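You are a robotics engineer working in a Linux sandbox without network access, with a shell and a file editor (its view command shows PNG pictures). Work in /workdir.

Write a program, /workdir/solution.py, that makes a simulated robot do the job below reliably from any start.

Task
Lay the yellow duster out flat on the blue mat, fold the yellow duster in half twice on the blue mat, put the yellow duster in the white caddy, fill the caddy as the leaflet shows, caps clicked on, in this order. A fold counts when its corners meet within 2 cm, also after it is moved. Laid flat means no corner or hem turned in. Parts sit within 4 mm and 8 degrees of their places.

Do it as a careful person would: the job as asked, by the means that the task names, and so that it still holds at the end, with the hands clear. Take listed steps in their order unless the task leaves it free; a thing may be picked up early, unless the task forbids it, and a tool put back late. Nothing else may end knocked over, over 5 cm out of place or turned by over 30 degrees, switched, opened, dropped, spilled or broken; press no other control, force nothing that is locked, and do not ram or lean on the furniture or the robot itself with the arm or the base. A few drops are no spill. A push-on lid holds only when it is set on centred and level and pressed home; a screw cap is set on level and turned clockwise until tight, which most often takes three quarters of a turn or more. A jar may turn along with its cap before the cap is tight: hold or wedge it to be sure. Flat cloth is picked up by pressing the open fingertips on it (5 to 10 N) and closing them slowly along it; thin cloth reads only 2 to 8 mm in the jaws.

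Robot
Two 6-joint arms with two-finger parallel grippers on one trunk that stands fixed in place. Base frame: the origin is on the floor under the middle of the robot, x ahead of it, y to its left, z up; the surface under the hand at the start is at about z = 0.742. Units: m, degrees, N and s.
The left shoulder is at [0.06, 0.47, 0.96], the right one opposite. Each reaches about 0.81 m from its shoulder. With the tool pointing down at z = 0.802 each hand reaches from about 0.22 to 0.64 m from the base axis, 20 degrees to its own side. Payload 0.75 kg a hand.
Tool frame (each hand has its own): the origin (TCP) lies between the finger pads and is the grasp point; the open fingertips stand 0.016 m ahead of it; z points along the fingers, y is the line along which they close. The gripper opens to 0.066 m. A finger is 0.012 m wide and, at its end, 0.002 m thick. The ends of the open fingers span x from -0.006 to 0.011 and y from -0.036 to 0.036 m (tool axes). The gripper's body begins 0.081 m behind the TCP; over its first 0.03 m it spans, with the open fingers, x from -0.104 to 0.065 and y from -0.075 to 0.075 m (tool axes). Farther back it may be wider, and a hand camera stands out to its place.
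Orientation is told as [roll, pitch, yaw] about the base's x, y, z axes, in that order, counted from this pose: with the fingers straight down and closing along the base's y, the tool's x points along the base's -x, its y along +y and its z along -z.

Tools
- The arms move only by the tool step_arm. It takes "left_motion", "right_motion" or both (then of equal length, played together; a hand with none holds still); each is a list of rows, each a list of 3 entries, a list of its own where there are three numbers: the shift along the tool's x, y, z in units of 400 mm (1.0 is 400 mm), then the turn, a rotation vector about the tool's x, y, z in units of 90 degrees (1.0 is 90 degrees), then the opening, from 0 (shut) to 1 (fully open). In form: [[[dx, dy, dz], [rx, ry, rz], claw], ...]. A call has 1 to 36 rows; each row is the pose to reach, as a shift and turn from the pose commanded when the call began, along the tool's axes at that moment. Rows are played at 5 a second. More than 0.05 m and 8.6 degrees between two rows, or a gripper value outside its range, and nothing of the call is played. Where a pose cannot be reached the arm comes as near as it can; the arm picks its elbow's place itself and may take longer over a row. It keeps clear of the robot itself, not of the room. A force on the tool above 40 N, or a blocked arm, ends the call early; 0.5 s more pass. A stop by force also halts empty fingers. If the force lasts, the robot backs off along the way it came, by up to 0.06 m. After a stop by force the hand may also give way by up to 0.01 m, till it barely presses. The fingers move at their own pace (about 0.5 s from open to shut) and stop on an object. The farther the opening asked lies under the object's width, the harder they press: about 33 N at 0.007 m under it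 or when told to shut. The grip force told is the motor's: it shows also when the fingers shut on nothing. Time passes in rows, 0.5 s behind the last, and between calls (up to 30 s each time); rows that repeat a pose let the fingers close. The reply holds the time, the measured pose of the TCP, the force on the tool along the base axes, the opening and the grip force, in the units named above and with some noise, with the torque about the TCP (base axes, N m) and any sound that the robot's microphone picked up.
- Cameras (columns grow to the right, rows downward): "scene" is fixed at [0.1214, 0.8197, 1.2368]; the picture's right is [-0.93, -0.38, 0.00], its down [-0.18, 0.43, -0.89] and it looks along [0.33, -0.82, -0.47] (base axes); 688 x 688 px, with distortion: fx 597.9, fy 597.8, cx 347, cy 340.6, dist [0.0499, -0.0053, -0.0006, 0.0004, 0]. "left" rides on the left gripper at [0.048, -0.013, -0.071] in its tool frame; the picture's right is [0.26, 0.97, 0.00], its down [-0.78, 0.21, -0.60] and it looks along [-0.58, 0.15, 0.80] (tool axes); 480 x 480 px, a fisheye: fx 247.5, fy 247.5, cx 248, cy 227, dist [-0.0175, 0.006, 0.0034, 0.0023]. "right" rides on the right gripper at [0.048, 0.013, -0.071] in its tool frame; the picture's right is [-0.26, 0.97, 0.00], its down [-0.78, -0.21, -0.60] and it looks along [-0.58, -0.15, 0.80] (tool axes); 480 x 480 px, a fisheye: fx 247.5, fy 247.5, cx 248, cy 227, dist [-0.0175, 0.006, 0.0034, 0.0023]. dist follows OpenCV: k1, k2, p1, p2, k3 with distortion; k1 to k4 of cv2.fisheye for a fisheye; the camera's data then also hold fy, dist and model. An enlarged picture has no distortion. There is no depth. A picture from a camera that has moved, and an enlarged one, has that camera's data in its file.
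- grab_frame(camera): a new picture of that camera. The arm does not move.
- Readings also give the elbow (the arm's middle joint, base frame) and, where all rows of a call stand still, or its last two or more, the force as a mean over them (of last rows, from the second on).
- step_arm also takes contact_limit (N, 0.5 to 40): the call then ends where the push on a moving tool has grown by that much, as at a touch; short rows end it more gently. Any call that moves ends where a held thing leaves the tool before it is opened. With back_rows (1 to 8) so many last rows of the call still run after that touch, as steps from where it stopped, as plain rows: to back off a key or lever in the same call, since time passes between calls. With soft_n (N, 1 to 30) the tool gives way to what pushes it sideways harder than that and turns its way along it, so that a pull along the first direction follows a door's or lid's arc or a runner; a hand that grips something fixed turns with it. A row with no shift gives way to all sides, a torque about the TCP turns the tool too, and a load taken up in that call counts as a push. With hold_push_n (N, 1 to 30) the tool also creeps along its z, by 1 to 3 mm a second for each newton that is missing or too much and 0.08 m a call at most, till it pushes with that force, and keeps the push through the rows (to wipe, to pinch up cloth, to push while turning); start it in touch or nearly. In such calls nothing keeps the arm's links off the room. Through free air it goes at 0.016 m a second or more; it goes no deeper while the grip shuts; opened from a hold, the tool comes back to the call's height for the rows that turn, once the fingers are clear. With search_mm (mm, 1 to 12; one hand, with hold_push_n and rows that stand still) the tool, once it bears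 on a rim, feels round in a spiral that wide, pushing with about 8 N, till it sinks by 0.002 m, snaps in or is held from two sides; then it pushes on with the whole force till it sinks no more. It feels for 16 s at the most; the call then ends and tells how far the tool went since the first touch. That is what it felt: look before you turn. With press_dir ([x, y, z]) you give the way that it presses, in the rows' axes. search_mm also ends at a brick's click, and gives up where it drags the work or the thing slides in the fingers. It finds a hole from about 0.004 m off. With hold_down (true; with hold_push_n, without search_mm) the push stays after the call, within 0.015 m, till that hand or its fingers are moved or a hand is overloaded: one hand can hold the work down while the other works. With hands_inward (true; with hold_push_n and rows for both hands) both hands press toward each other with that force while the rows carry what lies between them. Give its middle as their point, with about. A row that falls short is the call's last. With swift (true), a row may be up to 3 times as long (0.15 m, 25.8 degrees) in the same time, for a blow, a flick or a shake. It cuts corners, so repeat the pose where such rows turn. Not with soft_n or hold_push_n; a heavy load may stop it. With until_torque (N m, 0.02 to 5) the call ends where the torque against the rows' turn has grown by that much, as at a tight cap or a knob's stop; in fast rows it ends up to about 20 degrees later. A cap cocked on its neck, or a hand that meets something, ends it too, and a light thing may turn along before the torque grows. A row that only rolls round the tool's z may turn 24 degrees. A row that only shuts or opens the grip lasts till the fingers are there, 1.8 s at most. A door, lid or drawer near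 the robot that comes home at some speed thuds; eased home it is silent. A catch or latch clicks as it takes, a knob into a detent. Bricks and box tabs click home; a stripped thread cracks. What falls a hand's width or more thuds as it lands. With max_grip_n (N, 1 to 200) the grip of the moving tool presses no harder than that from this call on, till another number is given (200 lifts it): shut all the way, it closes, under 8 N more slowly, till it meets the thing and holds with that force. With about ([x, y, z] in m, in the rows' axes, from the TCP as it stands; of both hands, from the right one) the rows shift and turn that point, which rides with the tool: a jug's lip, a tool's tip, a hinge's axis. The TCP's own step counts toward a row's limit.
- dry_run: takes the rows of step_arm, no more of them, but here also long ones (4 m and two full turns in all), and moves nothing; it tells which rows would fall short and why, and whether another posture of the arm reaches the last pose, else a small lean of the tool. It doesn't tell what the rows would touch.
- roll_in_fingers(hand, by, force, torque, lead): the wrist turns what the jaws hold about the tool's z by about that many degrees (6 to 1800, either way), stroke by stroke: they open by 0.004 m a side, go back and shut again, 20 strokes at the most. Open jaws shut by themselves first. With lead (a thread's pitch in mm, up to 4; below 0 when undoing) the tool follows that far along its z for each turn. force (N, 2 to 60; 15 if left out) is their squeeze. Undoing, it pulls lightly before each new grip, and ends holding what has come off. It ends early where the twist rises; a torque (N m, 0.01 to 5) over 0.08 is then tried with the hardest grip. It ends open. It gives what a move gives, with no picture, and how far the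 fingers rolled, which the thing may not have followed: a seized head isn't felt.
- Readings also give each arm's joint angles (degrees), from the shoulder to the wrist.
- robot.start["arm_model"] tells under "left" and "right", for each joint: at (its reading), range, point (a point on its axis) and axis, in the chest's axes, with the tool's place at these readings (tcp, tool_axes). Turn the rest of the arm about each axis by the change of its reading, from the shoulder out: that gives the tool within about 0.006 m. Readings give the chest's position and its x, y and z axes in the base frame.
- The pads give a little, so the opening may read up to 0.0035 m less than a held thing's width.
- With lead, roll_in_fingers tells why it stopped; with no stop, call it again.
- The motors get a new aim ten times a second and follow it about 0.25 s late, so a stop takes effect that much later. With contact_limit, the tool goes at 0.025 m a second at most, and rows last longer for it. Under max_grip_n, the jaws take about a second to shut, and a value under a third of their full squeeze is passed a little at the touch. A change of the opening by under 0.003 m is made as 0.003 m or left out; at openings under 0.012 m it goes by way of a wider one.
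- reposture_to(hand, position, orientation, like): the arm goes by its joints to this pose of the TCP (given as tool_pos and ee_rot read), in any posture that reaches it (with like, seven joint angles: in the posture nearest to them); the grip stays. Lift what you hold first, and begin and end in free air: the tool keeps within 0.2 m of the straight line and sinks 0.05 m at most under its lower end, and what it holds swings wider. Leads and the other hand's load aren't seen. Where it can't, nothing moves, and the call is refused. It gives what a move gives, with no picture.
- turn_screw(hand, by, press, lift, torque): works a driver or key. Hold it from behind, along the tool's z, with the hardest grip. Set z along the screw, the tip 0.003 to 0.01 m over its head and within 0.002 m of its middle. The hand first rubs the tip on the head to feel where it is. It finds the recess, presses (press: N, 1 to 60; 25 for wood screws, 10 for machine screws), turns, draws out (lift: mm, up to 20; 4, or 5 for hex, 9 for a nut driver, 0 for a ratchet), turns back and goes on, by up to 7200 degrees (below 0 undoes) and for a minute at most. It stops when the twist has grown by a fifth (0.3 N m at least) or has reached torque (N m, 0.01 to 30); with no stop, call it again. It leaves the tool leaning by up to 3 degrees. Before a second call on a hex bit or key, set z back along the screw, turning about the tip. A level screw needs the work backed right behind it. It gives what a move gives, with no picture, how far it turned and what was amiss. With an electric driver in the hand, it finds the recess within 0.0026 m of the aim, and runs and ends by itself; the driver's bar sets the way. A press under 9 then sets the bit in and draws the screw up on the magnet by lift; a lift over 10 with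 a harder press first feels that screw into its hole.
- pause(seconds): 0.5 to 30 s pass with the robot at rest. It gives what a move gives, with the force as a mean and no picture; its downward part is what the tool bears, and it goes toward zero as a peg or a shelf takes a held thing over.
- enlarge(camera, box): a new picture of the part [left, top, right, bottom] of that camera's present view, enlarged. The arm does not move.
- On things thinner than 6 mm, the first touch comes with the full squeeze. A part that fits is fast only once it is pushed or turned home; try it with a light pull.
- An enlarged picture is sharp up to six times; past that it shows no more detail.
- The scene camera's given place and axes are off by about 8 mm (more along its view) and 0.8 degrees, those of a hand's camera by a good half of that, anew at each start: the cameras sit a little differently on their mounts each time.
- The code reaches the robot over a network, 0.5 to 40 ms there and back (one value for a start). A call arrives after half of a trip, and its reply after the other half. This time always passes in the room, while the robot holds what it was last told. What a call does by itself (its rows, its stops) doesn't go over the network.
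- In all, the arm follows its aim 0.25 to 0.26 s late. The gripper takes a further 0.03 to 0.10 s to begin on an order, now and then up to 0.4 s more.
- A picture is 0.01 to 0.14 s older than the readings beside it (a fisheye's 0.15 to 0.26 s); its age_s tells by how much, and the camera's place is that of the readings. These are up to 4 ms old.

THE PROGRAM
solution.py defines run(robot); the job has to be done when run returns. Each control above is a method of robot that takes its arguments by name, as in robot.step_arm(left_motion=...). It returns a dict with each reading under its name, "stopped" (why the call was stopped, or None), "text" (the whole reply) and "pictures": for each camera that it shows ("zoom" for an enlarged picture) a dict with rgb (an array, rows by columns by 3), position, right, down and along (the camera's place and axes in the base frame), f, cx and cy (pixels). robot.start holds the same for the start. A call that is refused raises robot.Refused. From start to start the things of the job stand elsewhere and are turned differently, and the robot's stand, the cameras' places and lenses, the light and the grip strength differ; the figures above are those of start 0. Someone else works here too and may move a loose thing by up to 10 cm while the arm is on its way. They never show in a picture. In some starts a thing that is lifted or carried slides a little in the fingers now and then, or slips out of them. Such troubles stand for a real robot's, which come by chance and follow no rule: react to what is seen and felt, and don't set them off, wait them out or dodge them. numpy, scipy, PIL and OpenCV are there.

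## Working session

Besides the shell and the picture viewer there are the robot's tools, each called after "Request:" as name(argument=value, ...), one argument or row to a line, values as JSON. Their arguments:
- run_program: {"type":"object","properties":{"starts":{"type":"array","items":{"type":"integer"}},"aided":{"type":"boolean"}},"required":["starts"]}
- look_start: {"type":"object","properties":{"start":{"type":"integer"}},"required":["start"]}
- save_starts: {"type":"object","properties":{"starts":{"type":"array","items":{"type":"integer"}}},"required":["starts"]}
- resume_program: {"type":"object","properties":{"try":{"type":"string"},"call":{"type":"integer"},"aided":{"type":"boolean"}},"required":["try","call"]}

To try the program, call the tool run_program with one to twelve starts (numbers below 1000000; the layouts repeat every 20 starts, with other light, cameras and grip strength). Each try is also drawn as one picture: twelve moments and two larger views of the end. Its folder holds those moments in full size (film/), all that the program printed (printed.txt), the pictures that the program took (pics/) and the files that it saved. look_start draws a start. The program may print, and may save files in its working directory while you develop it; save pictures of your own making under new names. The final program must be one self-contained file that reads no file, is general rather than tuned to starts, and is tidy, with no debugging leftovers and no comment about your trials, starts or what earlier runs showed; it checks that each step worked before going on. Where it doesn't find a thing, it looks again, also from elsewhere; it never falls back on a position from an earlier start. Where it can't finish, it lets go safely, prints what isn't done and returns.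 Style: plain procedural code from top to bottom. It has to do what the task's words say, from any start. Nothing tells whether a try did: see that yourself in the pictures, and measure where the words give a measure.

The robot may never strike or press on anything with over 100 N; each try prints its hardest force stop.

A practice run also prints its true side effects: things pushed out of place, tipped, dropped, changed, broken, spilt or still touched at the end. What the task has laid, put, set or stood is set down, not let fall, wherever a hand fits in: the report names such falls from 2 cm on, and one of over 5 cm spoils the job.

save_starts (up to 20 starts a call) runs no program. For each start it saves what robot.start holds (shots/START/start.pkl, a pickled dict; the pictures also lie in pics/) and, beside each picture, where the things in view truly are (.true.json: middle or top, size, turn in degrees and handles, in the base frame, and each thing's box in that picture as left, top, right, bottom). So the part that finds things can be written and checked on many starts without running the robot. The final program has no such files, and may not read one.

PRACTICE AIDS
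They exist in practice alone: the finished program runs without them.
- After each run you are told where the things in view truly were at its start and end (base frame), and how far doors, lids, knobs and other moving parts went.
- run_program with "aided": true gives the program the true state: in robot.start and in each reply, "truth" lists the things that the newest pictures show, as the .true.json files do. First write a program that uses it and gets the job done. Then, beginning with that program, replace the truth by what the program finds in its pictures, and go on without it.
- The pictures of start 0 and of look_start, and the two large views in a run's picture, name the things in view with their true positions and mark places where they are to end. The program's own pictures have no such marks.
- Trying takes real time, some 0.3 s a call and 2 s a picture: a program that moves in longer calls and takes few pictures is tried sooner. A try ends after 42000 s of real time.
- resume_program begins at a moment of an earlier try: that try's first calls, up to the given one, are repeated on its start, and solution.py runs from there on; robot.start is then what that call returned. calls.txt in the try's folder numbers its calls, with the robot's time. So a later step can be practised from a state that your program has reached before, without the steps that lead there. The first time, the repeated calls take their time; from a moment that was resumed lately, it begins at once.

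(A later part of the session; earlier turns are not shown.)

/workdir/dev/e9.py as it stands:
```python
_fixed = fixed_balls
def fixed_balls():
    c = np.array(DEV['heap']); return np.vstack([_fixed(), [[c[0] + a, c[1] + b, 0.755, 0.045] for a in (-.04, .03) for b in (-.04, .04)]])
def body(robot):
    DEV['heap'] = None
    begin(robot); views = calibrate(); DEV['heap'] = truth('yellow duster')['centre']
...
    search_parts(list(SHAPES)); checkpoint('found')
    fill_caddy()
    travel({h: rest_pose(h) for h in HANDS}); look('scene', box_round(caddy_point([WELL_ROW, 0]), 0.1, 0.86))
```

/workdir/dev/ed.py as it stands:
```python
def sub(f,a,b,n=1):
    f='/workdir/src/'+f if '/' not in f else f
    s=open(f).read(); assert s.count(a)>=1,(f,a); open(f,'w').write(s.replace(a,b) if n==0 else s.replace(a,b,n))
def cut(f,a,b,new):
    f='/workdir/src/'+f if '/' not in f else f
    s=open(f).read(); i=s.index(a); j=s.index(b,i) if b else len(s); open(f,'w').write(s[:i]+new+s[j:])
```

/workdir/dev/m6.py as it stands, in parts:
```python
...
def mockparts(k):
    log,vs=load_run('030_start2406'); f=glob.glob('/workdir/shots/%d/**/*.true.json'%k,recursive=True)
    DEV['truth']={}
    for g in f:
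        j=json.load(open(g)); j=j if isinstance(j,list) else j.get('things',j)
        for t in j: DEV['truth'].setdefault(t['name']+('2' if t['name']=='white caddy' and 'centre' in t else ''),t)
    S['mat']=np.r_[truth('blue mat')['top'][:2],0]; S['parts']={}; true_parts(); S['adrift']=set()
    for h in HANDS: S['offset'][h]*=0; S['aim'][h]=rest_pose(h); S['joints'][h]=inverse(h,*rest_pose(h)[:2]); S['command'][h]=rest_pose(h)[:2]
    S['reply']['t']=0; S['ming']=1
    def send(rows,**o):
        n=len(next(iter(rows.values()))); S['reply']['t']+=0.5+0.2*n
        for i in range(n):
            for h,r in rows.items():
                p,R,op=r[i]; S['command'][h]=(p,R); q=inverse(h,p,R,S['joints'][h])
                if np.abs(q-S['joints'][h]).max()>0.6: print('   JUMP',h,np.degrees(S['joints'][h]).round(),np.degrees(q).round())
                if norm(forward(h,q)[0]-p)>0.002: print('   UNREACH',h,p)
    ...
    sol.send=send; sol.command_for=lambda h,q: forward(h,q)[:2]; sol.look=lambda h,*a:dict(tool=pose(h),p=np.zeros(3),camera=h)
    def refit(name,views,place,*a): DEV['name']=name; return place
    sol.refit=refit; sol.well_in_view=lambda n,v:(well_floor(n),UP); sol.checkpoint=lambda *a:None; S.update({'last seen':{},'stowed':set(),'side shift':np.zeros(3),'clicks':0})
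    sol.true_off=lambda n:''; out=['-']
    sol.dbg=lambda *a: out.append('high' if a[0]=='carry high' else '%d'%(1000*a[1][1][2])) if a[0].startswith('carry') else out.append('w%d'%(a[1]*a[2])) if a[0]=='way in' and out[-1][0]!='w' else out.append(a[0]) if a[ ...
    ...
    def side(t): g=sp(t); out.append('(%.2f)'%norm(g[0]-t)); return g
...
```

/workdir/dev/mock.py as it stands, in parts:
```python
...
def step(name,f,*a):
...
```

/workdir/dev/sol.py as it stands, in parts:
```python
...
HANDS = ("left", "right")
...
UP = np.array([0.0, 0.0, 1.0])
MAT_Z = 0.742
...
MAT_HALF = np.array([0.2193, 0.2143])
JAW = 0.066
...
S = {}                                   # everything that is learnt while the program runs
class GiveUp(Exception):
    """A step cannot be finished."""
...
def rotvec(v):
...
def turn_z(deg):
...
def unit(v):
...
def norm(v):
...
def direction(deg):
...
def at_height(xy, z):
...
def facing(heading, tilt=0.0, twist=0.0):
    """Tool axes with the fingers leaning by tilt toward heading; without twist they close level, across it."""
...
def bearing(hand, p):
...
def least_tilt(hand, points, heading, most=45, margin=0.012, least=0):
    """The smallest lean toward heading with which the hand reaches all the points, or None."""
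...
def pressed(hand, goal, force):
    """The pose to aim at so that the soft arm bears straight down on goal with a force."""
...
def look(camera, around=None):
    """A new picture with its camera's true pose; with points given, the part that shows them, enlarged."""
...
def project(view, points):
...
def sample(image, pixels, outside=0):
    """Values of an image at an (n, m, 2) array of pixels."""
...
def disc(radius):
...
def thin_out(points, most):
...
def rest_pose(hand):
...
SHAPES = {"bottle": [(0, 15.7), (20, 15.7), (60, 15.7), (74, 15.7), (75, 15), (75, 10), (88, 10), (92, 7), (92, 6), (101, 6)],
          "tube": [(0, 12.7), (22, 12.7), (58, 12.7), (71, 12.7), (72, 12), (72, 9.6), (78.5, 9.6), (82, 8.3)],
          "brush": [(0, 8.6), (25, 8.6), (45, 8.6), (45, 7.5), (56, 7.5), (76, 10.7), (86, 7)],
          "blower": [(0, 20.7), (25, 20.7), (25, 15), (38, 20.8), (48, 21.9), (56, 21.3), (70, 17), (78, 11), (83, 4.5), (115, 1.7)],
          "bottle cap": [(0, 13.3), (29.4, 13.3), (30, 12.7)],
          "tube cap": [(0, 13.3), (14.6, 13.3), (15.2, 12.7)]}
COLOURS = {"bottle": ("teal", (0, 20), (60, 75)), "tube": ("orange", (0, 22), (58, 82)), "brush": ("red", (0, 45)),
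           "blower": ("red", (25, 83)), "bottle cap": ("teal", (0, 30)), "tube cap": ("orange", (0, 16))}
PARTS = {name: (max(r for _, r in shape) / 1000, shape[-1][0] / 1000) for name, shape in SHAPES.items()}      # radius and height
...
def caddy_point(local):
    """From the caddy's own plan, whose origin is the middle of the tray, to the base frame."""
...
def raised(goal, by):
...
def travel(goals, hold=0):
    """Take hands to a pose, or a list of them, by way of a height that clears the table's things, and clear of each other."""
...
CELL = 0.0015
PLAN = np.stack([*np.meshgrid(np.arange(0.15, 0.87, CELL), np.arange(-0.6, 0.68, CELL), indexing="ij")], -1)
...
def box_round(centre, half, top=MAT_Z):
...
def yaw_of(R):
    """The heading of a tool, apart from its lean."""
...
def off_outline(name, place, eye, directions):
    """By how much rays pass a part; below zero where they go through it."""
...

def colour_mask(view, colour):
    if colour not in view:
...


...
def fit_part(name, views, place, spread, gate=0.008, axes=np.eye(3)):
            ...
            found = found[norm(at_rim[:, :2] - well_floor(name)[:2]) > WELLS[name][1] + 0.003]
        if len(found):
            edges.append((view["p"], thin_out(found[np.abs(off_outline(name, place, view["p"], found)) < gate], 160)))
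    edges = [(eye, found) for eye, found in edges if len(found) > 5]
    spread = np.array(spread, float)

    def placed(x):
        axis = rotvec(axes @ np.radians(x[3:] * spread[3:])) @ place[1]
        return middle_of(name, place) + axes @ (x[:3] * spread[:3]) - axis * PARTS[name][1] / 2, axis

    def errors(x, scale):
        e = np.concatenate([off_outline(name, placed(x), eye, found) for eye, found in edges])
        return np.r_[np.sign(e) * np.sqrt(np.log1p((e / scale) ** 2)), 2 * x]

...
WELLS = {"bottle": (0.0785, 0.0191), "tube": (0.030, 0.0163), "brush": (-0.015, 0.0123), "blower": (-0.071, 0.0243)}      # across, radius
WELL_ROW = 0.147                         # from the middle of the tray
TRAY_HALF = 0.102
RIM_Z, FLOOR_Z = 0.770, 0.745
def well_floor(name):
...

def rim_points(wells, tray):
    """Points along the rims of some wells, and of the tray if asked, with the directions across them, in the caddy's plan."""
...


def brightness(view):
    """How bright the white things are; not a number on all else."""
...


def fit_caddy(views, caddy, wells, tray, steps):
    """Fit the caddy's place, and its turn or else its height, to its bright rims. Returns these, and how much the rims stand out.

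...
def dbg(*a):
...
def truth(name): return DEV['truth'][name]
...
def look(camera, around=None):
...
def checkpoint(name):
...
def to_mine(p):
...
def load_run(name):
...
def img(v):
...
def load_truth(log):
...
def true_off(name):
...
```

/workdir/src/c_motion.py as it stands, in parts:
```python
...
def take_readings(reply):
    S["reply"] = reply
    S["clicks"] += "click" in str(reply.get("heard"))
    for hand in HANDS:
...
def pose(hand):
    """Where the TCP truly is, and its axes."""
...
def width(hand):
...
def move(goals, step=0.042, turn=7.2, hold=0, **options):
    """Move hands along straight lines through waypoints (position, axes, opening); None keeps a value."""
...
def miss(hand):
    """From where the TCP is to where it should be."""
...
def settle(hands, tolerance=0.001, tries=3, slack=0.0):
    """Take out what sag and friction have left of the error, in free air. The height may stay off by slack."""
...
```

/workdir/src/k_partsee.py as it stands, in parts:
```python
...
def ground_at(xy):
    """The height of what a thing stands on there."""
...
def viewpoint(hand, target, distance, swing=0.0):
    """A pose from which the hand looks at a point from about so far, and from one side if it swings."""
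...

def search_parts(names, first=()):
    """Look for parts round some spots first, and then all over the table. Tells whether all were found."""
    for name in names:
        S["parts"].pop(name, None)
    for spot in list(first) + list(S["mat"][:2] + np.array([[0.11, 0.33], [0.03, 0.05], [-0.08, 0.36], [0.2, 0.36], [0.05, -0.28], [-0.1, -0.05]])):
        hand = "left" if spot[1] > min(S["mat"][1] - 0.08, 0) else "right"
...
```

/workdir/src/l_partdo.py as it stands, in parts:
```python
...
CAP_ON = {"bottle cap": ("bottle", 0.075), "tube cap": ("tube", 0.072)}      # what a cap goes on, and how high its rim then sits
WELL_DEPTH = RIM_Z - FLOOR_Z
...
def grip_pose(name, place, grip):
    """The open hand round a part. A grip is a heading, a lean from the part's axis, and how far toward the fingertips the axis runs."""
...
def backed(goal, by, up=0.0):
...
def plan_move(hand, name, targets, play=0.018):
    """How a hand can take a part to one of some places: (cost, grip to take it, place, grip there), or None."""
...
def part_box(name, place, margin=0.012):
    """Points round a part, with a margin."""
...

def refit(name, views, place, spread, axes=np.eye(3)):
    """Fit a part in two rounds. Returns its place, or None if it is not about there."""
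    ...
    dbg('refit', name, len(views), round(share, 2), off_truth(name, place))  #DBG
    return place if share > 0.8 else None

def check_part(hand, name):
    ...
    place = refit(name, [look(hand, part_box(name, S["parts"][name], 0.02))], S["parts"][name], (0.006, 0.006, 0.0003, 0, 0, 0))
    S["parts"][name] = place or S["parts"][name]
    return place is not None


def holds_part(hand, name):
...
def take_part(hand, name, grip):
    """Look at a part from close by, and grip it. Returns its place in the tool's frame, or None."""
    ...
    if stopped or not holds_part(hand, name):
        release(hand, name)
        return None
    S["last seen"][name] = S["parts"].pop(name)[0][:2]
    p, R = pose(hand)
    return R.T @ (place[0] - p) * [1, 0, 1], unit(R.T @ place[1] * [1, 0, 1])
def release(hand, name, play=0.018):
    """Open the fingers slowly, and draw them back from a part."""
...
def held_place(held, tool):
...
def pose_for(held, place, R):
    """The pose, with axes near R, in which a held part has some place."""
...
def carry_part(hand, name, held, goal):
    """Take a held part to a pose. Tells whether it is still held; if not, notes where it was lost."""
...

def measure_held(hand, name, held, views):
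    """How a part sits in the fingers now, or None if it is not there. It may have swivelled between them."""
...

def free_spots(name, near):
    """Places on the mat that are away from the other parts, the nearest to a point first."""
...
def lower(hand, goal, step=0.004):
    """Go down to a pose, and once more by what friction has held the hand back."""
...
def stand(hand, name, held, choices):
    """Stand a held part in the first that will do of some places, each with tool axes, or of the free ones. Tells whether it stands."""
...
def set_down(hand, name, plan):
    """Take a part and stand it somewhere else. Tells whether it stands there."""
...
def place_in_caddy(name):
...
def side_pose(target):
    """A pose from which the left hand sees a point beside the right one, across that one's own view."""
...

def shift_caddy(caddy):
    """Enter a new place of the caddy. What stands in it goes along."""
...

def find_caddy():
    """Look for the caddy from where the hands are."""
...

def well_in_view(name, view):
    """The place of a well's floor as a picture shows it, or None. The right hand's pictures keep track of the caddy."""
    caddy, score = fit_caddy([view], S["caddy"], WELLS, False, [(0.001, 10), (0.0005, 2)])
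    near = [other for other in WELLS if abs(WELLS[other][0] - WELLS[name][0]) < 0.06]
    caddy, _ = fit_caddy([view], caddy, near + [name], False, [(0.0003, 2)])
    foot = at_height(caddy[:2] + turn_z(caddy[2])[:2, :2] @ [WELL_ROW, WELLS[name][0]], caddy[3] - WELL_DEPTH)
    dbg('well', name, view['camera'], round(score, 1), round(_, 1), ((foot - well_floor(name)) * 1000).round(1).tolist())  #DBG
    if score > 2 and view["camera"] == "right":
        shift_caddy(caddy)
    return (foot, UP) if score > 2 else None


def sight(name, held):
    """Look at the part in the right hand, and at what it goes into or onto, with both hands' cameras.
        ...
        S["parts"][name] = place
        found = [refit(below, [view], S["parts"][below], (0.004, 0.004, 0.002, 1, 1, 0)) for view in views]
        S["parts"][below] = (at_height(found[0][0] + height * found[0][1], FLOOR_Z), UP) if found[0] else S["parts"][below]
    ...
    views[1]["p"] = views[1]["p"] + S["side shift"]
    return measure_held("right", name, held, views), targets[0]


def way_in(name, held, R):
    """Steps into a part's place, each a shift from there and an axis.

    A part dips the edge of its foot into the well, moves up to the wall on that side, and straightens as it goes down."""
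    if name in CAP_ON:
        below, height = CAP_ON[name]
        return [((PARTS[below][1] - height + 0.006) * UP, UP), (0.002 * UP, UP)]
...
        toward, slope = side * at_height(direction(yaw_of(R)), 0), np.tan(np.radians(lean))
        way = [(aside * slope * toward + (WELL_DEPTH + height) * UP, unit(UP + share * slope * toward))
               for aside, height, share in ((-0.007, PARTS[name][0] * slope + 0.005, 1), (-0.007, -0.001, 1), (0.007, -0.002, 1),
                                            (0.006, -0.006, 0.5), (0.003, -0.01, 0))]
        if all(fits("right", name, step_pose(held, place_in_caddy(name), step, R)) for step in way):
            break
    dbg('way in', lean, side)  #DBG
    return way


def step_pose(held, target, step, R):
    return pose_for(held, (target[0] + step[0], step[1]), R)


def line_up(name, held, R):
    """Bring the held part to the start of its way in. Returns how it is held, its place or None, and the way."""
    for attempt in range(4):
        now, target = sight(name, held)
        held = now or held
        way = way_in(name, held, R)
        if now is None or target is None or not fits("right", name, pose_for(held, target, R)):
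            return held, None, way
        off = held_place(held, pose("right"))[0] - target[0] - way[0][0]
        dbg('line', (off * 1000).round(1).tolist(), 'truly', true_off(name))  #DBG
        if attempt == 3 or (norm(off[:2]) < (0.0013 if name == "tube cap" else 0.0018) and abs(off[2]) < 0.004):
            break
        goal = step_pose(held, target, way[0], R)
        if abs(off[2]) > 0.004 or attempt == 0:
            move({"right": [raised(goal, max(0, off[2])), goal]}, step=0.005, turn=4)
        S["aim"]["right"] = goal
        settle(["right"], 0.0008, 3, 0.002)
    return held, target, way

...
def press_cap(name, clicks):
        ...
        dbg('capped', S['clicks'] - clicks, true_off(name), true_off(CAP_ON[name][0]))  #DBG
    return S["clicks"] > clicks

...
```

```bash
cd /workdir && grep -v "refit\|carry\|well\|way in" runs/033_start3021/dbg.txt | awk -F'[][ ]' '$2>600 && $2<706' | grep "line\|entered\|in?\|gripped\|BACK\|bottomed" | cut -c1-110; python3 - <<'E'
import glob,re,numpy as np
for d in sorted(glob.glob('/workdir/runs/033_*')):
    L=open(d+'/dbg.txt').read().split('\n'); first=False; out=[]
    for l in L:
        if 'gripped' in l: first=True
        if ' held ' in l and first:
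            first=False; n=[float(x) for x in re.findall(r'-?\d+\.?\d*',l.split('held')[1])]
            if np.linalg.norm(n[1:4])>5: out.append(l.split('held')[1][:44])
    print(d[-4:],out[:5])
E
```

```text
[602 705s] line [5.8, 1.6, 13.2] truly ([5.0, 3.0, 29.4], 1)
[608 710s] line [2.8, 1.0, -4.1] truly ([0.0, 3.0, 17.4], 2)
[611 712s] line [0.2, -0.2, 1.6] truly ([-1.0, 4.0, 19.4], 14)
[612 714s] entered [-2.2 -1.5 -5.5] [8.6, 2.3, -0.7] ([-1.0, 4.0, 10.4], 0)
[614 714s] in? [0.6 2.4 7.9]
[619 718s] line [2.1, -0.6, 9.6] truly ([2.0, 1.0, 26.4], 2)
[622 720s] line [1.2, 1.2, -3.3] truly ([0.0, 1.0, 14.4], 1)
[630 722s] BACK
[650 751s] gripped tube cap [56.318 30.     0.009] 0.0262 13.3 [ 0.  -1.1  1.4]
[654 759s] line [-1.2, -3.1, 8.1] truly ([-2.0, -2.0, 24.4], 0)
[660 763s] line [6.3, 1.3, 6.4] truly ([2.0, 1.0, 23.4], 2)
[666 767s] line [-3.1, -0.4, -3.3] truly ([-4.0, 1.0, 14.4], 2)
[671 769s] line [2.7, 0.0, 0.3] truly ([1.0, 1.0, 19.4], 2)
[672 772s] entered [-3.  -1.7 -5. ] [-5.7, -2.3, 2.8] ([1.0, 3.0, 9.4], 2)
[674 772s] in? [1.1 2.9 7.6]
[679 776s] line [3.3, -1.7, 22.1] truly ([3.0, 0.0, 38.4], 5)
[685 781s] line [1.0, 1.7, 1.4] truly ([1.0, 1.0, 20.4], 0)
[690 783s] line [1.5, -0.7, 0.8] truly ([1.0, -1.0, 19.4], 3)
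[694 785s] line [-0.3, 0.6, 1.3] truly ([0.0, 0.0, 20.4], 5)
[695 788s] entered [-1.9 -0.1 -0.3] [-3.5, -0.8, 1.6] ([1.0, -1.0, 4.4], 6)
[697 788s] in? [ 1.  -1.5  7. ]
[697 788s] bottomed [-1.9 -0.1 -0.3] ([1.0, -1.0, 4.4], 6)
3014 []
3021 [' blower 0 [-0.8, 0.8, 5.0] [0.9, -0.7, -0.8]']
3043 [' bottle 0 [5.7, 2.5, 7.4] [-1.5, -1.7, 1.0] ']
3066 []
3080 []
3102 []
3128 []
3158 [' brush 0 [4.0, 0.8, 2.9] [-1.6, -0.2, 1.0] 0', ' blower 0 [-3.0, 0.3, 4.1] [-0.1, -0.1, 0.0]']
3179 []
3185 []
3215 [' blower 0 [1.6, -0.3, 8.0] [-0.6, 0.5, 0.6] ']
3237 [' bottle 0 [1.0, 1.5, 4.7] [0.2, -0.6, -0.1] ', ' tube 0 [4.5, 1.4, -2.0] [0.6, 0.7, -0.3] 0.', ' tube 0 [7.4, 1.1, 0.4] [-1.0, 0.2, 0.5] 0.0', ' tube 0 [4.1, 2.7, -2.7] [0.7, -0.1, -0.3] 0', ' tube 0 [4.5, 1.9, -1.9] [1.2, 0.3, -0.6] 0.']
```

```bash
cd /workdir && for p in bottle tube brush blower; do for c in right left; do echo $p $c $(grep -h "well $p $c" runs/033_start3{128,158,185,043,021,215}/dbg.txt | awk '{print $6}' | sort -n | awk '{a[NR]=$1} END{print a[1],a[int(NR/4)+1],a[int(NR/2)+1],a[NR]}'); done; done
PYTHONPATH=dev python3 - <<'E'
from ed import *
f='src/k_partsee.py'
cut(f,'def rim_points(','def brightness(','''def rim_points(wells):
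    """Points along the rims of some wells, and the directions across them, in the caddy's plan."""
    ring = direction(np.arange(0, 360, 10)).T
    return np.vstack([[WELL_ROW, WELLS[name][0]] + WELLS[name][1] * ring for name in wells]), np.tile(ring, (len(wells), 1))


''')
src=open(f).read(); src=src[:src.index('def fit_caddy(')]
src+='''def fit_caddy(views, caddy, wells, steps):
    """Fit the caddy's place, turn and rim height to the bright rims of its wells. Returns these, and how much the rims stand out.

    Each step is a spacing, and how many times it is tried to each side in place, in turn and in height."""
    points, across = rim_points(wells)
    lines = np.array([points + o * across for o in (-0.002, 0, 0.002)])
    pivot = points.mean(0)
    images = [brightness(view) for view in views]
    best = np.r_[caddy[:2] + turn_z(caddy[2])[:2, :2] @ pivot, caddy[2:], RIM_Z][:4]
    for step, *counts in steps:
        shifts = np.stack(np.meshgrid(*[np.arange(-count, count + 1) for count in counts[:1] + counts]), -1).reshape(-1, 4)
        tries = best + step * shifts * [1, 1, 1000, 1]
        places = np.array([np.dstack([t[:2] + (lines - pivot) @ turn_z(t[2])[:2, :2].T, np.full(lines.shape[:2], t[3])]) for t in tries])
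        scores = np.zeros(len(tries))
        for view, image in zip(views, images):
            seen = sample(image, project(view, places.reshape(3 * len(tries), -1, 3))).reshape(len(tries), 3, -1)
            scores += np.nan_to_num(np.clip(seen[:, 1] - np.maximum(seen[:, 0], seen[:, 2]), -8, 30)).mean(1) / len(views)
        pick = (scores - 0.3 * ((tries[:, 3] - RIM_Z) / 0.002) ** 2).argmax()
        best = tries[pick]
    return np.r_[best[:2] - turn_z(best[2])[:2, :2] @ pivot, best[2:]], scores[pick]


def locate_caddy(views):
    """Search the table for the caddy. Returns its place and turn, or None."""
    ridges = 0
    for view in views:
        flat = sample(np.nan_to_num(brightness(view)), project(view, np.dstack([PLAN, np.full(PLAN.shape[:2], RIM_Z)])))
        ridges = ridges + np.minimum(cv2.morphologyEx(flat, cv2.MORPH_TOPHAT, disc(3)), 25)
    ridges = cv2.GaussianBlur(ridges, (0, 0), 1) - cv2.GaussianBlur(ridges, (0, 0), 5)
    walls = [(TRAY_HALF + 0.002) * side + np.outer(np.linspace(-0.1, 0.1, 30), side[::-1]) for side in direction(np.arange(0, 360, 90)).T]
    rims, found = np.vstack([rim_points(WELLS)[0]] + walls), []
    for turn in np.arange(-30, 31, 2.0):
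        stencil = np.zeros((281, 281), np.float32)
        np.add.at(stencil, tuple(np.round(rims @ turn_z(turn)[:2, :2].T / CELL + 140).astype(int).T), 1)
        score = cv2.filter2D(ridges, -1, stencil, borderType=cv2.BORDER_CONSTANT)
        found.append((score.max(), *PLAN[np.unravel_index(score.argmax(), score.shape)], turn))
    fits = [fit_caddy(views, np.array(guess[1:]), WELLS, [(0.001, 3, 1, 0), (0.0005, 2, 2, 1)]) for guess in sorted(found)[-4:]]
    caddy, score = max(fits, key=lambda fit: fit[1])
    dbg('caddy', (caddy - np.r_[S['mat'] + [-.047, -.335, 0], RIM_Z]).round(4), round(score, 1))  #DBG
    return caddy[:3] if score > 2.5 else None
'''
open(f,'w').write(src)
cut(f,'''        if len(found):
            edges.append''','''    spread = np.array(spread, float)''','''        if len(found):
            offs = np.abs(off_outline(name, place, view["p"], found))
            rivals = [np.abs(off_outline(other, there, view["p"], found)) for other, there in S["parts"].items()
                      if other != name and COLOURS[other][0] == COLOURS[name][0]]
            edges.append((view["p"], thin_out(found[offs < np.min(rivals + [np.full(len(offs), gate)], axis=0)], 160)))
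    edges = [(eye, found, np.where(on_label(name, place, eye, found), -0.0007, -1)) for eye, found in edges if len(found) > 5]
''')
sub(f,'off_outline(name, placed(x), eye, found) for eye, found in edges','np.maximum(off_outline(name, placed(x), eye, found), least) for eye, found, least in edges')
sub(f,'def colour_mask(','''def on_label(name, place, eye, directions):
    """Tells which rays pass a part at the height of its label, whose edges are no outline."""
    bands, lean = COLOURS[name][1:], directions @ place[1]
    height = ((eye - place[0]) @ place[1] - lean * (directions @ (eye - place[0]))) / (1.0001 - lean ** 2)
    return (len(bands) > 1) & (bands[0][1] - 6 < 1000 * height) & (1000 * height < bands[-1][0] + 6)


def colour_mask(''')
E
python3 build.py dev/e9.py; cat > dev/m8.py <<'E'
import sys; sys.path.insert(0,'/workdir/dev')
import sol
from sol import *
sol.dbg=lambda *a: print('   ',*a,end='')
for run in sys.argv[1:]:
    log,vs=load_run('033_start'+run); load_truth(log[::-1]); t=truth('white caddy'); 
    print(run,'true end',(to_mine(t['top'])[:2]-S['mat'][:2]-[-.047,-.335]).round(4),t.get('turned',t.get('turn')),end=''); t0=time.time()
    locate_caddy([img(v) for v in vs[:15] if v['camera']=='right'])
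    late=[v for v in vs if v['camera']=='right' and v['p'][2]>0.95 and v['n']>30][-2:]
    if late: locate_caddy([img(v) for v in late])
    print(' %.0fs'%(time.time()-t0))
E
python3 dev/m8.py 3080 3014 3102 3179 3185 3128 3215 3158
```

```text
bottle right 7.0 12.8 14.6 21.4
bottle left 5.8 8.9 10.0 14.3
tube right 2.8 7.4 8.8 15.5
tube left 3.9 7.3 8.9 14.1
brush right 3.4 5.1 8.1 12.3
brush left 4.2 5.1 6.9 11.8
blower right 1.2 1.9 2.5 7.1
blower left 0.3 1.3 3.4 7.1
3080 true end [-0.0027  0.0004] None    caddy [-0.0016 -0.0001 -0.0356  0.0005] -1.8 1s
3014 true end [-0.0332 -0.0201] None    caddy [-0.004   0.0002  0.1727  0.0005] -1.3    caddy [-0.0322 -0.0223 -9.8273 -0.0005] -0.1 2s
3102 true end [-0.023  -0.0117] None    caddy [-0.005  -0.0003  0.1514  0.    ] -0.3    caddy [-0.0224 -0.0125 -5.3486  0.    ] 6.5 2s
3179 true end [-0.0199 -0.0098] None    caddy [-0.0005 -0.0007  0.1458  0.0005] -0.0    caddy [-0.0191 -0.0096 -2.8542  0.    ] 2.1 2s
3185 true end [0.0024 0.0001] None    caddy [ 0.0002 -0.0003  0.1045  0.0005] 0.8    caddy [ 0.0018 -0.0031  0.6045 -0.0005] 0.8 2s
3128 true end [ 0.0032 -0.002 ] None    caddy [ 0.0002  0.0001 -0.0341  0.0005] -0.7    caddy [ 0.003  -0.0018 -0.5341  0.0005] -1.0 2s
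3215 true end [-0.0499 -0.0117] None    caddy [-0.0005  0.0013 -0.3441  0.0005] -1.2    caddy [-0.0458 -0.015   1.1559  0.0005] -1.2 2s
3158 true end [ 0.0077 -0.0007] None    caddy [ 0.0066 -0.0017  0.0183  0.0005] -0.5    caddy [ 0.0084 -0.0034  0.5183  0.    ] -0.3 2s
```

```bash
cd /workdir && PYTHONPATH=dev python3 - <<'E'
from ed import *
f='src/k_partsee.py'
sub(f,'np.maximum(seen[:, 0], seen[:, 2])','np.fmax(seen[:, 0], seen[:, 2])')
sub(f,'''    fits = [fit_caddy(views, np.array(guess[1:]), WELLS, [(0.001, 3, 1, 0), (0.0005, 2, 2, 1)]) for guess in sorted(found)[-4:]]
    caddy, score = max(fits, key=lambda fit: fit[1])
''','''    score = max(found)[0] / len(rims) / len(views)
    caddy = fit_caddy(views, np.array(max(found)[1:]), WELLS, [(0.001, 2, 1, 0), (0.0005, 2, 2, 1)])[0]
    dbg('distinct', round(max(found)[0] / np.median([f[0] for f in found]), 2))  #DBG
''')
E
python3 build.py dev/e9.py; python3 dev/m8.py 3080 3014 3102 3179 3185 3128 | sed 's/true end.*None//'; cat > dev/m9.py <<'E'
import sys; sys.path.insert(0,'/workdir/dev')
import sol,re
from sol import *
rng=np.random.default_rng(0); res={}
for run in '3128 3158 3185 3043 3021 3215'.split():
    log,vs=load_run('033_start'+run); L=open('/workdir/runs/033_start%s/dbg.txt'%run).read().split('\n')
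    cnt={}
    for l in L:
        m=re.match(r'\[(\d+) .*well (\w+) (right|left)',l)
        if not m or m.group(2) in('bottle',): continue
        key=m.group(2),m.group(3); cnt[key]=cnt.get(key,0)+1
        if cnt[key]>2: continue
        n=int(m.group(1))-(m.group(3)=='right'); v=img([v for v in vs if v['n']==n][0]); load_truth([e for e in log if e['n']<=n][::-1]); t=truth('white caddy')
        tk=[k for k in t if 'turn' in k or 'yaw' in k][0]; c=np.r_[to_mine(t['top'])[:2],t[tk]+90+S['mat'][2]]; S['caddy']=c; w=well_floor(key[0])
        g=c+np.r_[rng.normal(0,.003,2),rng.normal(0,1)]
        r,s=fit_caddy([v],g,WELLS,[(0.002,5,0,0),(0.001,2,2,1),(0.0005,2,1,1)]); S['caddy']=r[:3]
        r2,s2=fit_caddy([v],c+[.025,.018,0],WELLS,[(0.002,5,0,0),(0.001,2,2,1),(0.0005,2,1,1)])
        res.setdefault(key,[]).append('%.1f|%.1f(%.0f,%.0f,%.0f°)'%(s,s2,*((well_floor(key[0])-w)[:2]*1000),r[2]-c[2]))
for k in res: print(k,' '.join(res[k][:9]))
E
python3 dev/m9.py
```

```text
3080     distinct 4.03    caddy [-0.002   0.0003 -0.0356  0.0005] 3.1 1s
3014     distinct 4.84    caddy [-0.004   0.0002  0.1727  0.0005] 3.9    distinct 3.98    caddy [-0.0322 -0.0223 -9.8273 -0.0005] 3.6 1s
3102     distinct 5.84    caddy [-0.005  -0.0003  0.1514  0.    ] 4.4    distinct 4.31    caddy [-0.0224 -0.0125 -5.3486  0.    ] 6.0 1s
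3179     distinct 4.98    caddy [-0.0005 -0.0007  0.1458  0.0005] 3.8    distinct 4.54    caddy [-0.0191 -0.0096 -2.8542  0.    ] 5.1 1s
3185     distinct 5.65    caddy [ 0.0002 -0.0003  0.1045  0.0005] 4.0    distinct 4.86    caddy [ 0.0018 -0.0031  0.6045 -0.0005] 4.3 2s
3128     distinct 4.67    caddy [ 0.0004  0.     -0.0341  0.0005] 4.0    distinct 4.82    caddy [ 0.0038  0.0091 -2.0341  0.    ] 4.8 2s
('tube', 'right') 12.4|-0.9(-0,-2,0°) 10.3|-0.0(0,-1,-0°) 10.8|-0.0(1,-1,0°) 8.8|0.0(1,0,0°) 14.2|-0.4(0,0,0°) 11.6|-0.2(-0,-0,0°) 14.2|-0.0(-1,-3,0°) 10.3|-0.2(-3,-4,-0°) 11.1|0.1(-0,-1,1°)
('tube', 'left') 14.3|-0.0(-2,1,-0°) 14.9|0.2(-3,2,-0°) 11.0|0.2(-4,4,0°) 13.9|0.9(-3,2,-0°) 17.8|0.4(-2,2,-0°) 15.1|0.5(-2,2,-0°) 14.4|0.3(-1,-3,-0°) 12.6|1.1(-2,3,0°) 11.7|-0.4(-2,2,1°)
('brush', 'right') 12.8|-1.1(0,2,1°) 9.6|-0.8(0,1,0°) 11.9|0.1(0,-0,-0°) 14.2|-0.3(1,-0,-0°) 16.0|-0.2(-0,-1,1°) 15.8|-0.5(0,0,1°) 7.7|-0.2(-2,1,1°) 7.0|-0.5(-2,0,1°) 8.7|-0.7(-0,-1,0°)
('brush', 'left') 15.2|0.8(-4,5,0°) 15.4|1.0(-2,3,0°) 12.0|0.0(-4,2,0°) 11.2|0.6(-4,3,-0°) 15.5|0.2(-3,2,1°) 13.7|0.4(-2,1,1°) 15.1|0.8(-0,1,1°) 11.8|0.8(-2,5,0°) 11.6|-0.2(-3,1,-0°)
('blower', 'right') 6.6|-0.9(1,1,1°) 5.5|-0.6(1,0,0°) 9.5|-0.0(-0,-1,0°) 10.8|0.4(-0,-0,0°) 6.3|-0.4(1,-1,1°) 6.9|0.6(1,3,0°) 5.8|-0.0(-3,-0,1°) 5.8|0.1(-1,1,1°) 6.8|-0.2(0,-0,0°)
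('blower', 'left') 11.6|0.6(-2,1,0°) 11.3|1.0(-1,2,0°) 3.5|-0.2(-8,4,0°) 4.1|-0.6(-4,2,0°) 6.8|-0.3(-1,1,0°) 7.3|0.6(-1,2,0°) 8.0|0.8(0,-1,1°) 6.4|0.0(0,2,0°) 3.5|-0.4(1,-1,-0°)
```

```bash
cd /workdir && PYTHONPATH=dev python3 - <<'E'
from ed import *
f='src/k_partsee.py'
sub(f,'np.arange(-30, 31, 2.0)','np.arange(-30, 31, 1.0)')
src=open(f).read(); src=src[:src.index('    score = max(found)[0] / len(rims)')]
src+='''    dbg('caddy', (max(found)[1:] - np.r_[S['mat'] + [-.047, -.335, 0]]).round(4), round(max(found)[0] / np.median([f[0] for f in found]), 2))  #DBG
    return np.array(max(found)[1:]) if max(found)[0] > 2.5 * np.median([guess[0] for guess in found]) else None


def shift_caddy(caddy):
    """Enter a new place of the caddy. What stands in it goes along."""
    for name in S["stowed"]:
        foot, axis = S["parts"][name]
        S["parts"][name] = at_height(caddy, 0) + turn_z(caddy[2] - S["caddy"][2]) @ (foot - at_height(S["caddy"], 0)), axis
    S["caddy"] = caddy[:3]


def find_caddy():
    """Look for the caddy to the right of the mat."""
    spot = S["caddy"][:2] if "caddy" in S else S["mat"][:2] - [0, MAT_HALF[1] + 0.12]
    for shift in ([0, 0], [0.1, 0], [0, -0.1], [-0.05, 0.15]):
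        views = []
        for swing in (-25, 25):
            travel({"right": viewpoint("right", at_height(spot + shift, RIM_Z), 0.27, swing), "left": rest_pose("left")}, hold=1)
            views.append(look("right", box_round(spot + shift, 0.22, RIM_Z)))
        caddy = locate_caddy(views)
        if caddy is not None:
            return shift_caddy(caddy)
    raise GiveUp("the caddy was not found")
'''
open(f,'w').write(src)
sub(f,'''    for name in names:
        S["parts"].pop(name, None)
    for spot in list(first) + ''','''    for spot in [S["last seen"][name] for name in names if name in S["last seen"]][:1] + ''')
sub(f,'def search_parts(names, first=()):\n    """Look for parts round some spots first, and then all over the table.','def search_parts(names):\n    """Look for parts where they were last, and then all over the table.')
sub('src/c_motion.py','"click" in str(reply.get("heard"))','any(sound in str(reply.get("heard")) for sound in ("click", "snap"))')
f='src/l_partdo.py'
sub(f,'''    S["parts"][name] = place or S["parts"][name]
    return place is not None
''','''    if place is None:
        forget(name)
    else:
        S["parts"][name] = place
    return place is not None


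def forget(name):
    S["last seen"][name] = S["parts"].pop(name)[0][:2]
''')
sub(f,'''    S["last seen"][name] = S["parts"].pop(name)[0][:2]
    p, R = pose(hand)''','''    forget(name)
    p, R = pose(hand)''')
sub(f,'''        release(hand, name)
        return None
''','''        release(hand, name)
        forget(name)
        return None
''')
cut(f,'def measure_held(','def free_spots(','''def measure_held(hand, name, held, views, doubt=1.0):
    """How a part sits in the fingers now, or None if it is not there. It may have swivelled between them."""
    p, R = views[0]["tool"]
    spread = doubt * np.array([0.005, 0.001 * len(views), 0.005, 1, 2 if name in CAP_ON else 6, 1])
    for swivel in (0, 15, -15, 30, -30, 45, -45, 60, -60) if holds_part(hand, name) else ():
        place = refit(name, views, held_place(held, (p, R @ rotvec([0, np.radians(swivel), 0]))), spread, R, 0.9 if swivel else 0.75)
        if place is not None:
            dbg('held', name, swivel, ((R.T @ (place[0] - p) - held[0]) * 1000).round(1).tolist(), np.degrees(R.T @ place[1] - held[1]).round(1).tolist(), width(hand))  #DBG
            return R.T @ (place[0] - p), R.T @ place[1]
    return None


''')
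sub(f,'def refit(name, views, place, spread, axes=np.eye(3)):','def refit(name, views, place, spread, axes=np.eye(3), least=0.75):')
sub(f,'return place if share > 0.8 else None','return place if share > least else None')
cut(f,'def shift_caddy(','def sight(','''def well_in_view(name, view):
    """The place of a well's floor as a picture shows it, or None. The right hand's pictures keep track of the caddy."""
    caddy, score = fit_caddy([view], S["caddy"], WELLS, [(0.002, 6, 0, 0), (0.001, 2, 2, 1), (0.0005, 2, 1, 1)])
    foot = at_height(caddy[:2] + turn_z(caddy[2])[:2, :2] @ [WELL_ROW, WELLS[name][0]], caddy[3] - WELL_DEPTH)
    dbg('well', name, view['camera'], round(score, 1), ((foot - well_floor(name)) * 1000).round(1).tolist())  #DBG
    if score > 2.5 and view["camera"] == "right":
        shift_caddy(caddy)
    return (foot, UP) if score > 2.5 else None


''')
sub(f,'def sight(name, held):','def sight(name, held, doubt):')
sub(f,'measure_held("right", name, held, views), targets[0]','measure_held("right", name, held, views, doubt), targets[0]')
sub(f,'(0.004, 0.004, 0.002, 1, 1, 0)','(0.004, 0.004, 0.0015, 0.7, 0.7, 0)')
src=open(f).read(); src=src[:src.index('def way_in(')]
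src+='''def way_in(name, held, R):
    """Steps into a part's place, each a shift from there and an axis.

    A part dips one edge of its foot past the rim, moves up to the wall on that side, and straightens as it goes down."""
    mouth = PARTS[CAP_ON[name][0]][1] - CAP_ON[name][1] if name in CAP_ON else WELL_DEPTH
    if name == "bottle cap":
        return [((mouth + 0.006) * UP, UP), (-0.001 * UP, UP)]
    for lean, side in ((18, -1), (18, 1), (13, -1), (13, 1), (8, -1), (8, 1), (0, 1)):
        slant = side * np.tan(np.radians(lean)) * at_height(direction(yaw_of(R)), 0)
        way = [(aside * (-slant if name in CAP_ON else slant) + (mouth + height) * UP, unit(UP + share * slant))
               for aside, height, share in ((-0.007, PARTS[name][0] * norm(slant) + 0.005, 1), (-0.007, -0.001, 1), (0.006, -0.002, 1),
                                            (0.005, -0.006, 0.5), (0.002, -0.011, 0))]
        if all(fits("right", name, step_pose(held, place_in_caddy(name), step, R)) for step in way):
            break
    dbg('way in', lean, side)  #DBG
    return way


def step_pose(held, target, step, R):
    return pose_for(held, (target[0] + step[0], step[1]), R)


def line_up(name, held, R):
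    """Bring the held part to the start of its way in. Returns how it is held, its place or None, and the way."""
    for attempt in range(3):
        now, target = sight(name, held, 0.5 if attempt else 1.0)
        held = now or held
        way = way_in(name, held, R)
        if now is None or target is None or not fits("right", name, pose_for(held, target, R)):
            return held, None, way
        off = held_place(held, pose("right"))[0] - target[0] - way[0][0]
        dbg('line', (off * 1000).round(1).tolist(), 'truly', true_off(name))  #DBG
        if norm(off[:2]) < 0.0018 and abs(off[2]) < 0.004:
            break
        goal = step_pose(held, target, way[0], R)
        if abs(off[2]) > 0.004 or attempt == 0:
            move({"right": [raised(goal, max(0, off[2])), goal]}, step=0.005, turn=4)
        S["aim"]["right"] = goal
        settle(["right"], 0.0008, 3, 0.002)
    return held, target, way


def enter(name, held, target, way, R):
    """Follow the way in, and go down to the floor of the well. Tells whether nothing held the hand up."""
    for steps in filter(len, (way[1:3], way[3:])):
        stopped = move({"right": [step_pose(held, target, step, R) for step in steps]}, step=0.003, turn=3)
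        dbg('entered', (miss('right') * 1000).round(1), S['reply']['right_force'], true_off(name))  #DBG
    if stopped or miss("right")[2] < -0.0058:
        return False
    if name in WELLS:
        target = well_in_view(name, look("right", box_round(well_floor(name), 0.08, RIM_Z))) or target
        lower("right", raised(pose_for(held, target, R), -0.001), 0.006)
        dbg('bottomed', (miss('right') * 1000).round(1), true_off(name))  #DBG
    return miss("right")[2] > -0.009 and holds_part("right", name)


def seen_in_place(name):
    views = [look(hand, part_box(name, S["parts"][name], 0.02)) for hand in HANDS]
    views[0]["p"] = views[0]["p"] + S["side shift"]
    return refit(name, views, S["parts"][name], (0.002, 0.002, 0.0005, 0.5, 0.5, 0), least=0.65) is not None


def bring(name, plan):
    """Take a part to its place in the caddy; if that fails, stand it back on the mat. Tells whether it is seen in its place."""
    _, taking, target, putting = plan
    held, R = take_part("right", name, taking), grip_pose(name, target, putting)[1]
    if held is None:
        return False
    for attempt in range(3):
        start = step_pose(held, place_in_caddy(name), way_in(name, held, R)[0], R)
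        if not fits("right", name, start) or not carry_part("right", name, held, raised(start, 0.011)):
            break
        travel({"left": side_pose(held_place(held, start)[0])}, hold=1)
        held, target, way = line_up(name, held, R)
        if target is None:
            break
        if enter(name, held, target, way, R):
            S["parts"][name] = place_in_caddy(name)
            release("right", name, 0.012)
            if not seen_in_place(name):
                forget(name)
            return name in S["parts"]
        move({"right": raised(step_pose(held, target, (way[0][0], UP), R), 0.011)}, step=0.01)
    dbg('BACK')  #DBG
    travel({"left": rest_pose("left")})
    stand("right", name, held, [])
    find_caddy()
    return False


def press_cap(name, clicks):
    """Push a cap home with the shut fingertips. Tells whether a click has been heard since there were so many."""
    for attempt in range(2):
        if S["clicks"] > clicks:
            break
        top = S["parts"][name][0] + (PARTS[name][1] + 0.002) * UP
        heading = bearing("right", top)
        R = facing(heading, least_tilt("right", [top, top + 0.04 * UP], heading, 60, 0.008, 7.5) or 45)
        goal = top - R @ [0.0065, 0, 0.016], R, 0.0
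        move({"right": [raised(goal, 0.04), raised(goal, 0.006)]}, step=0.015)
        settle(["right"], 0.001, 3, 0.002)
        for force in (10, 18, 26, 33, 40, 46, 51, 55):
            stopped = move({"right": pressed("right", goal, force)}, step=0.004)
            dbg('pushed', force, ((goal[0] - pose('right')[0]) * 1000).round(1), S['reply']['right_force'], S['clicks'] - clicks)  #DBG
            if stopped or S["clicks"] > clicks or norm(S["reply"]["right_force"]) > 36 or (goal[0] - pose("right")[0])[2] > 0.01:
                break
        move({"right": goal}, step=0.01)
        move({"right": backed((*goal[:2], JAW), 0.03, 0.02)}, step=0.02, hold=1)
        dbg('capped', S['clicks'] - clicks, true_off(name), true_off(CAP_ON[name][0]))  #DBG
    return S["clicks"] > clicks and seen_in_place(name)


def hand_over(name):
    """Let the left hand stand a part where the right one reaches it, or first whatever is in its way."""
    shoulder, there = S["shoulder"]["right"][:2], S["parts"][name][0]
    reach = np.clip(norm(caddy_point([WELL_ROW, 0.08]) - shoulder), 0.56, 0.66)
    near = [other for other, place in S["parts"].items() if other not in S["stowed"] and norm(place[0] - there) < 0.15]
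    for other in sorted(near, key=lambda other: norm(S["parts"][other][0] - there)):
        spots = [place for place in free_spots(other, S["parts"][other][0]) if abs(norm(place[0][:2] - shoulder) - reach) < 0.05]
        plan = plan_move("left", other, spots) if other == name or ground_at(S["parts"][other][0]) < MAT_Z else None
        dbg('plan left', other, plan and (round(plan[0], 2), np.round(plan[1], 3), plan[2][0].round(3)))  #DBG
        if plan:
            set_down("left", other, plan)
            return
    forget(name)


def stow(name):
    """Put one part in its place in the caddy. Tells whether it is there."""
    for attempt in range(8):
        missing = [other for other in SHAPES if other not in S["parts"] and (other == name or attempt == 1)]
        if missing and not search_parts(missing) and name not in S["parts"]:
            return False
        plan, clicks = plan_move("right", name, [place_in_caddy(name)], 0.012), S["clicks"]
        dbg('plan right', name, plan and (round(plan[0], 2), np.round(plan[1], 3), np.round(plan[3], 3)))  #DBG
        if plan is None:
            hand_over(name)
        elif bring(name, plan) and (name in WELLS or press_cap(name, clicks)):
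            return True
    return False


def fill_caddy():
    """Stand the parts in their wells and put the caps on, in the leaflet's order."""
    for name in SHAPES:
        if not stow(name):
            raise GiveUp("the %s is not in its place" % name)
        S["stowed"].add(name)
        checkpoint(name.replace(' ', ''))  #DBG
'''
open(f,'w').write(src)
sub(f,'''    return S["clicks"] > clicks and seen_in_place(name)''','''    return S["clicks"] > clicks''')
sub('dev/e9.py',"    S['caddy'] = locate_caddy([v for v in views if v['camera'] == 'right'])","    find_caddy()")
sub('dev/m6.py',"def refit(name,views,place,*a)","def refit(name,views,place,*a,**k)")
sub('dev/m6.py',"sol.true_off=","pc=press_cap; sol.press_cap=lambda *a:pc(*a) or True; sol.true_off=")
E
python3 build.py dev/e9.py && timeout 550 python3 dev/m6.py 1 14 2>&1 | cut -c1-300 | tail -8
```

```text
1 cpu 4 sim 257 gap 0.059 - 14 w-8 14 (0.18) w-8 14 w-13 45 (0.20) w-13 14 w18 45 (0.25) w18 14 w18 70 (0.29) w18 14 14 (0.18) 14 w-13 45 (0.20) w-13
14 cpu 5 sim 261 gap 0.147 - 14 w18 14 (0.27) w18 45 w-18 45 (0.31) w-18 14 w-18 45 (0.36) w-18 14 w18 70 (0.42) w18 14 14 (0.29) 14 w-18 70 (0.33) w-18
```

```bash
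cd /workdir && cp -r src dev/src_034
```

```text
(no output)
```

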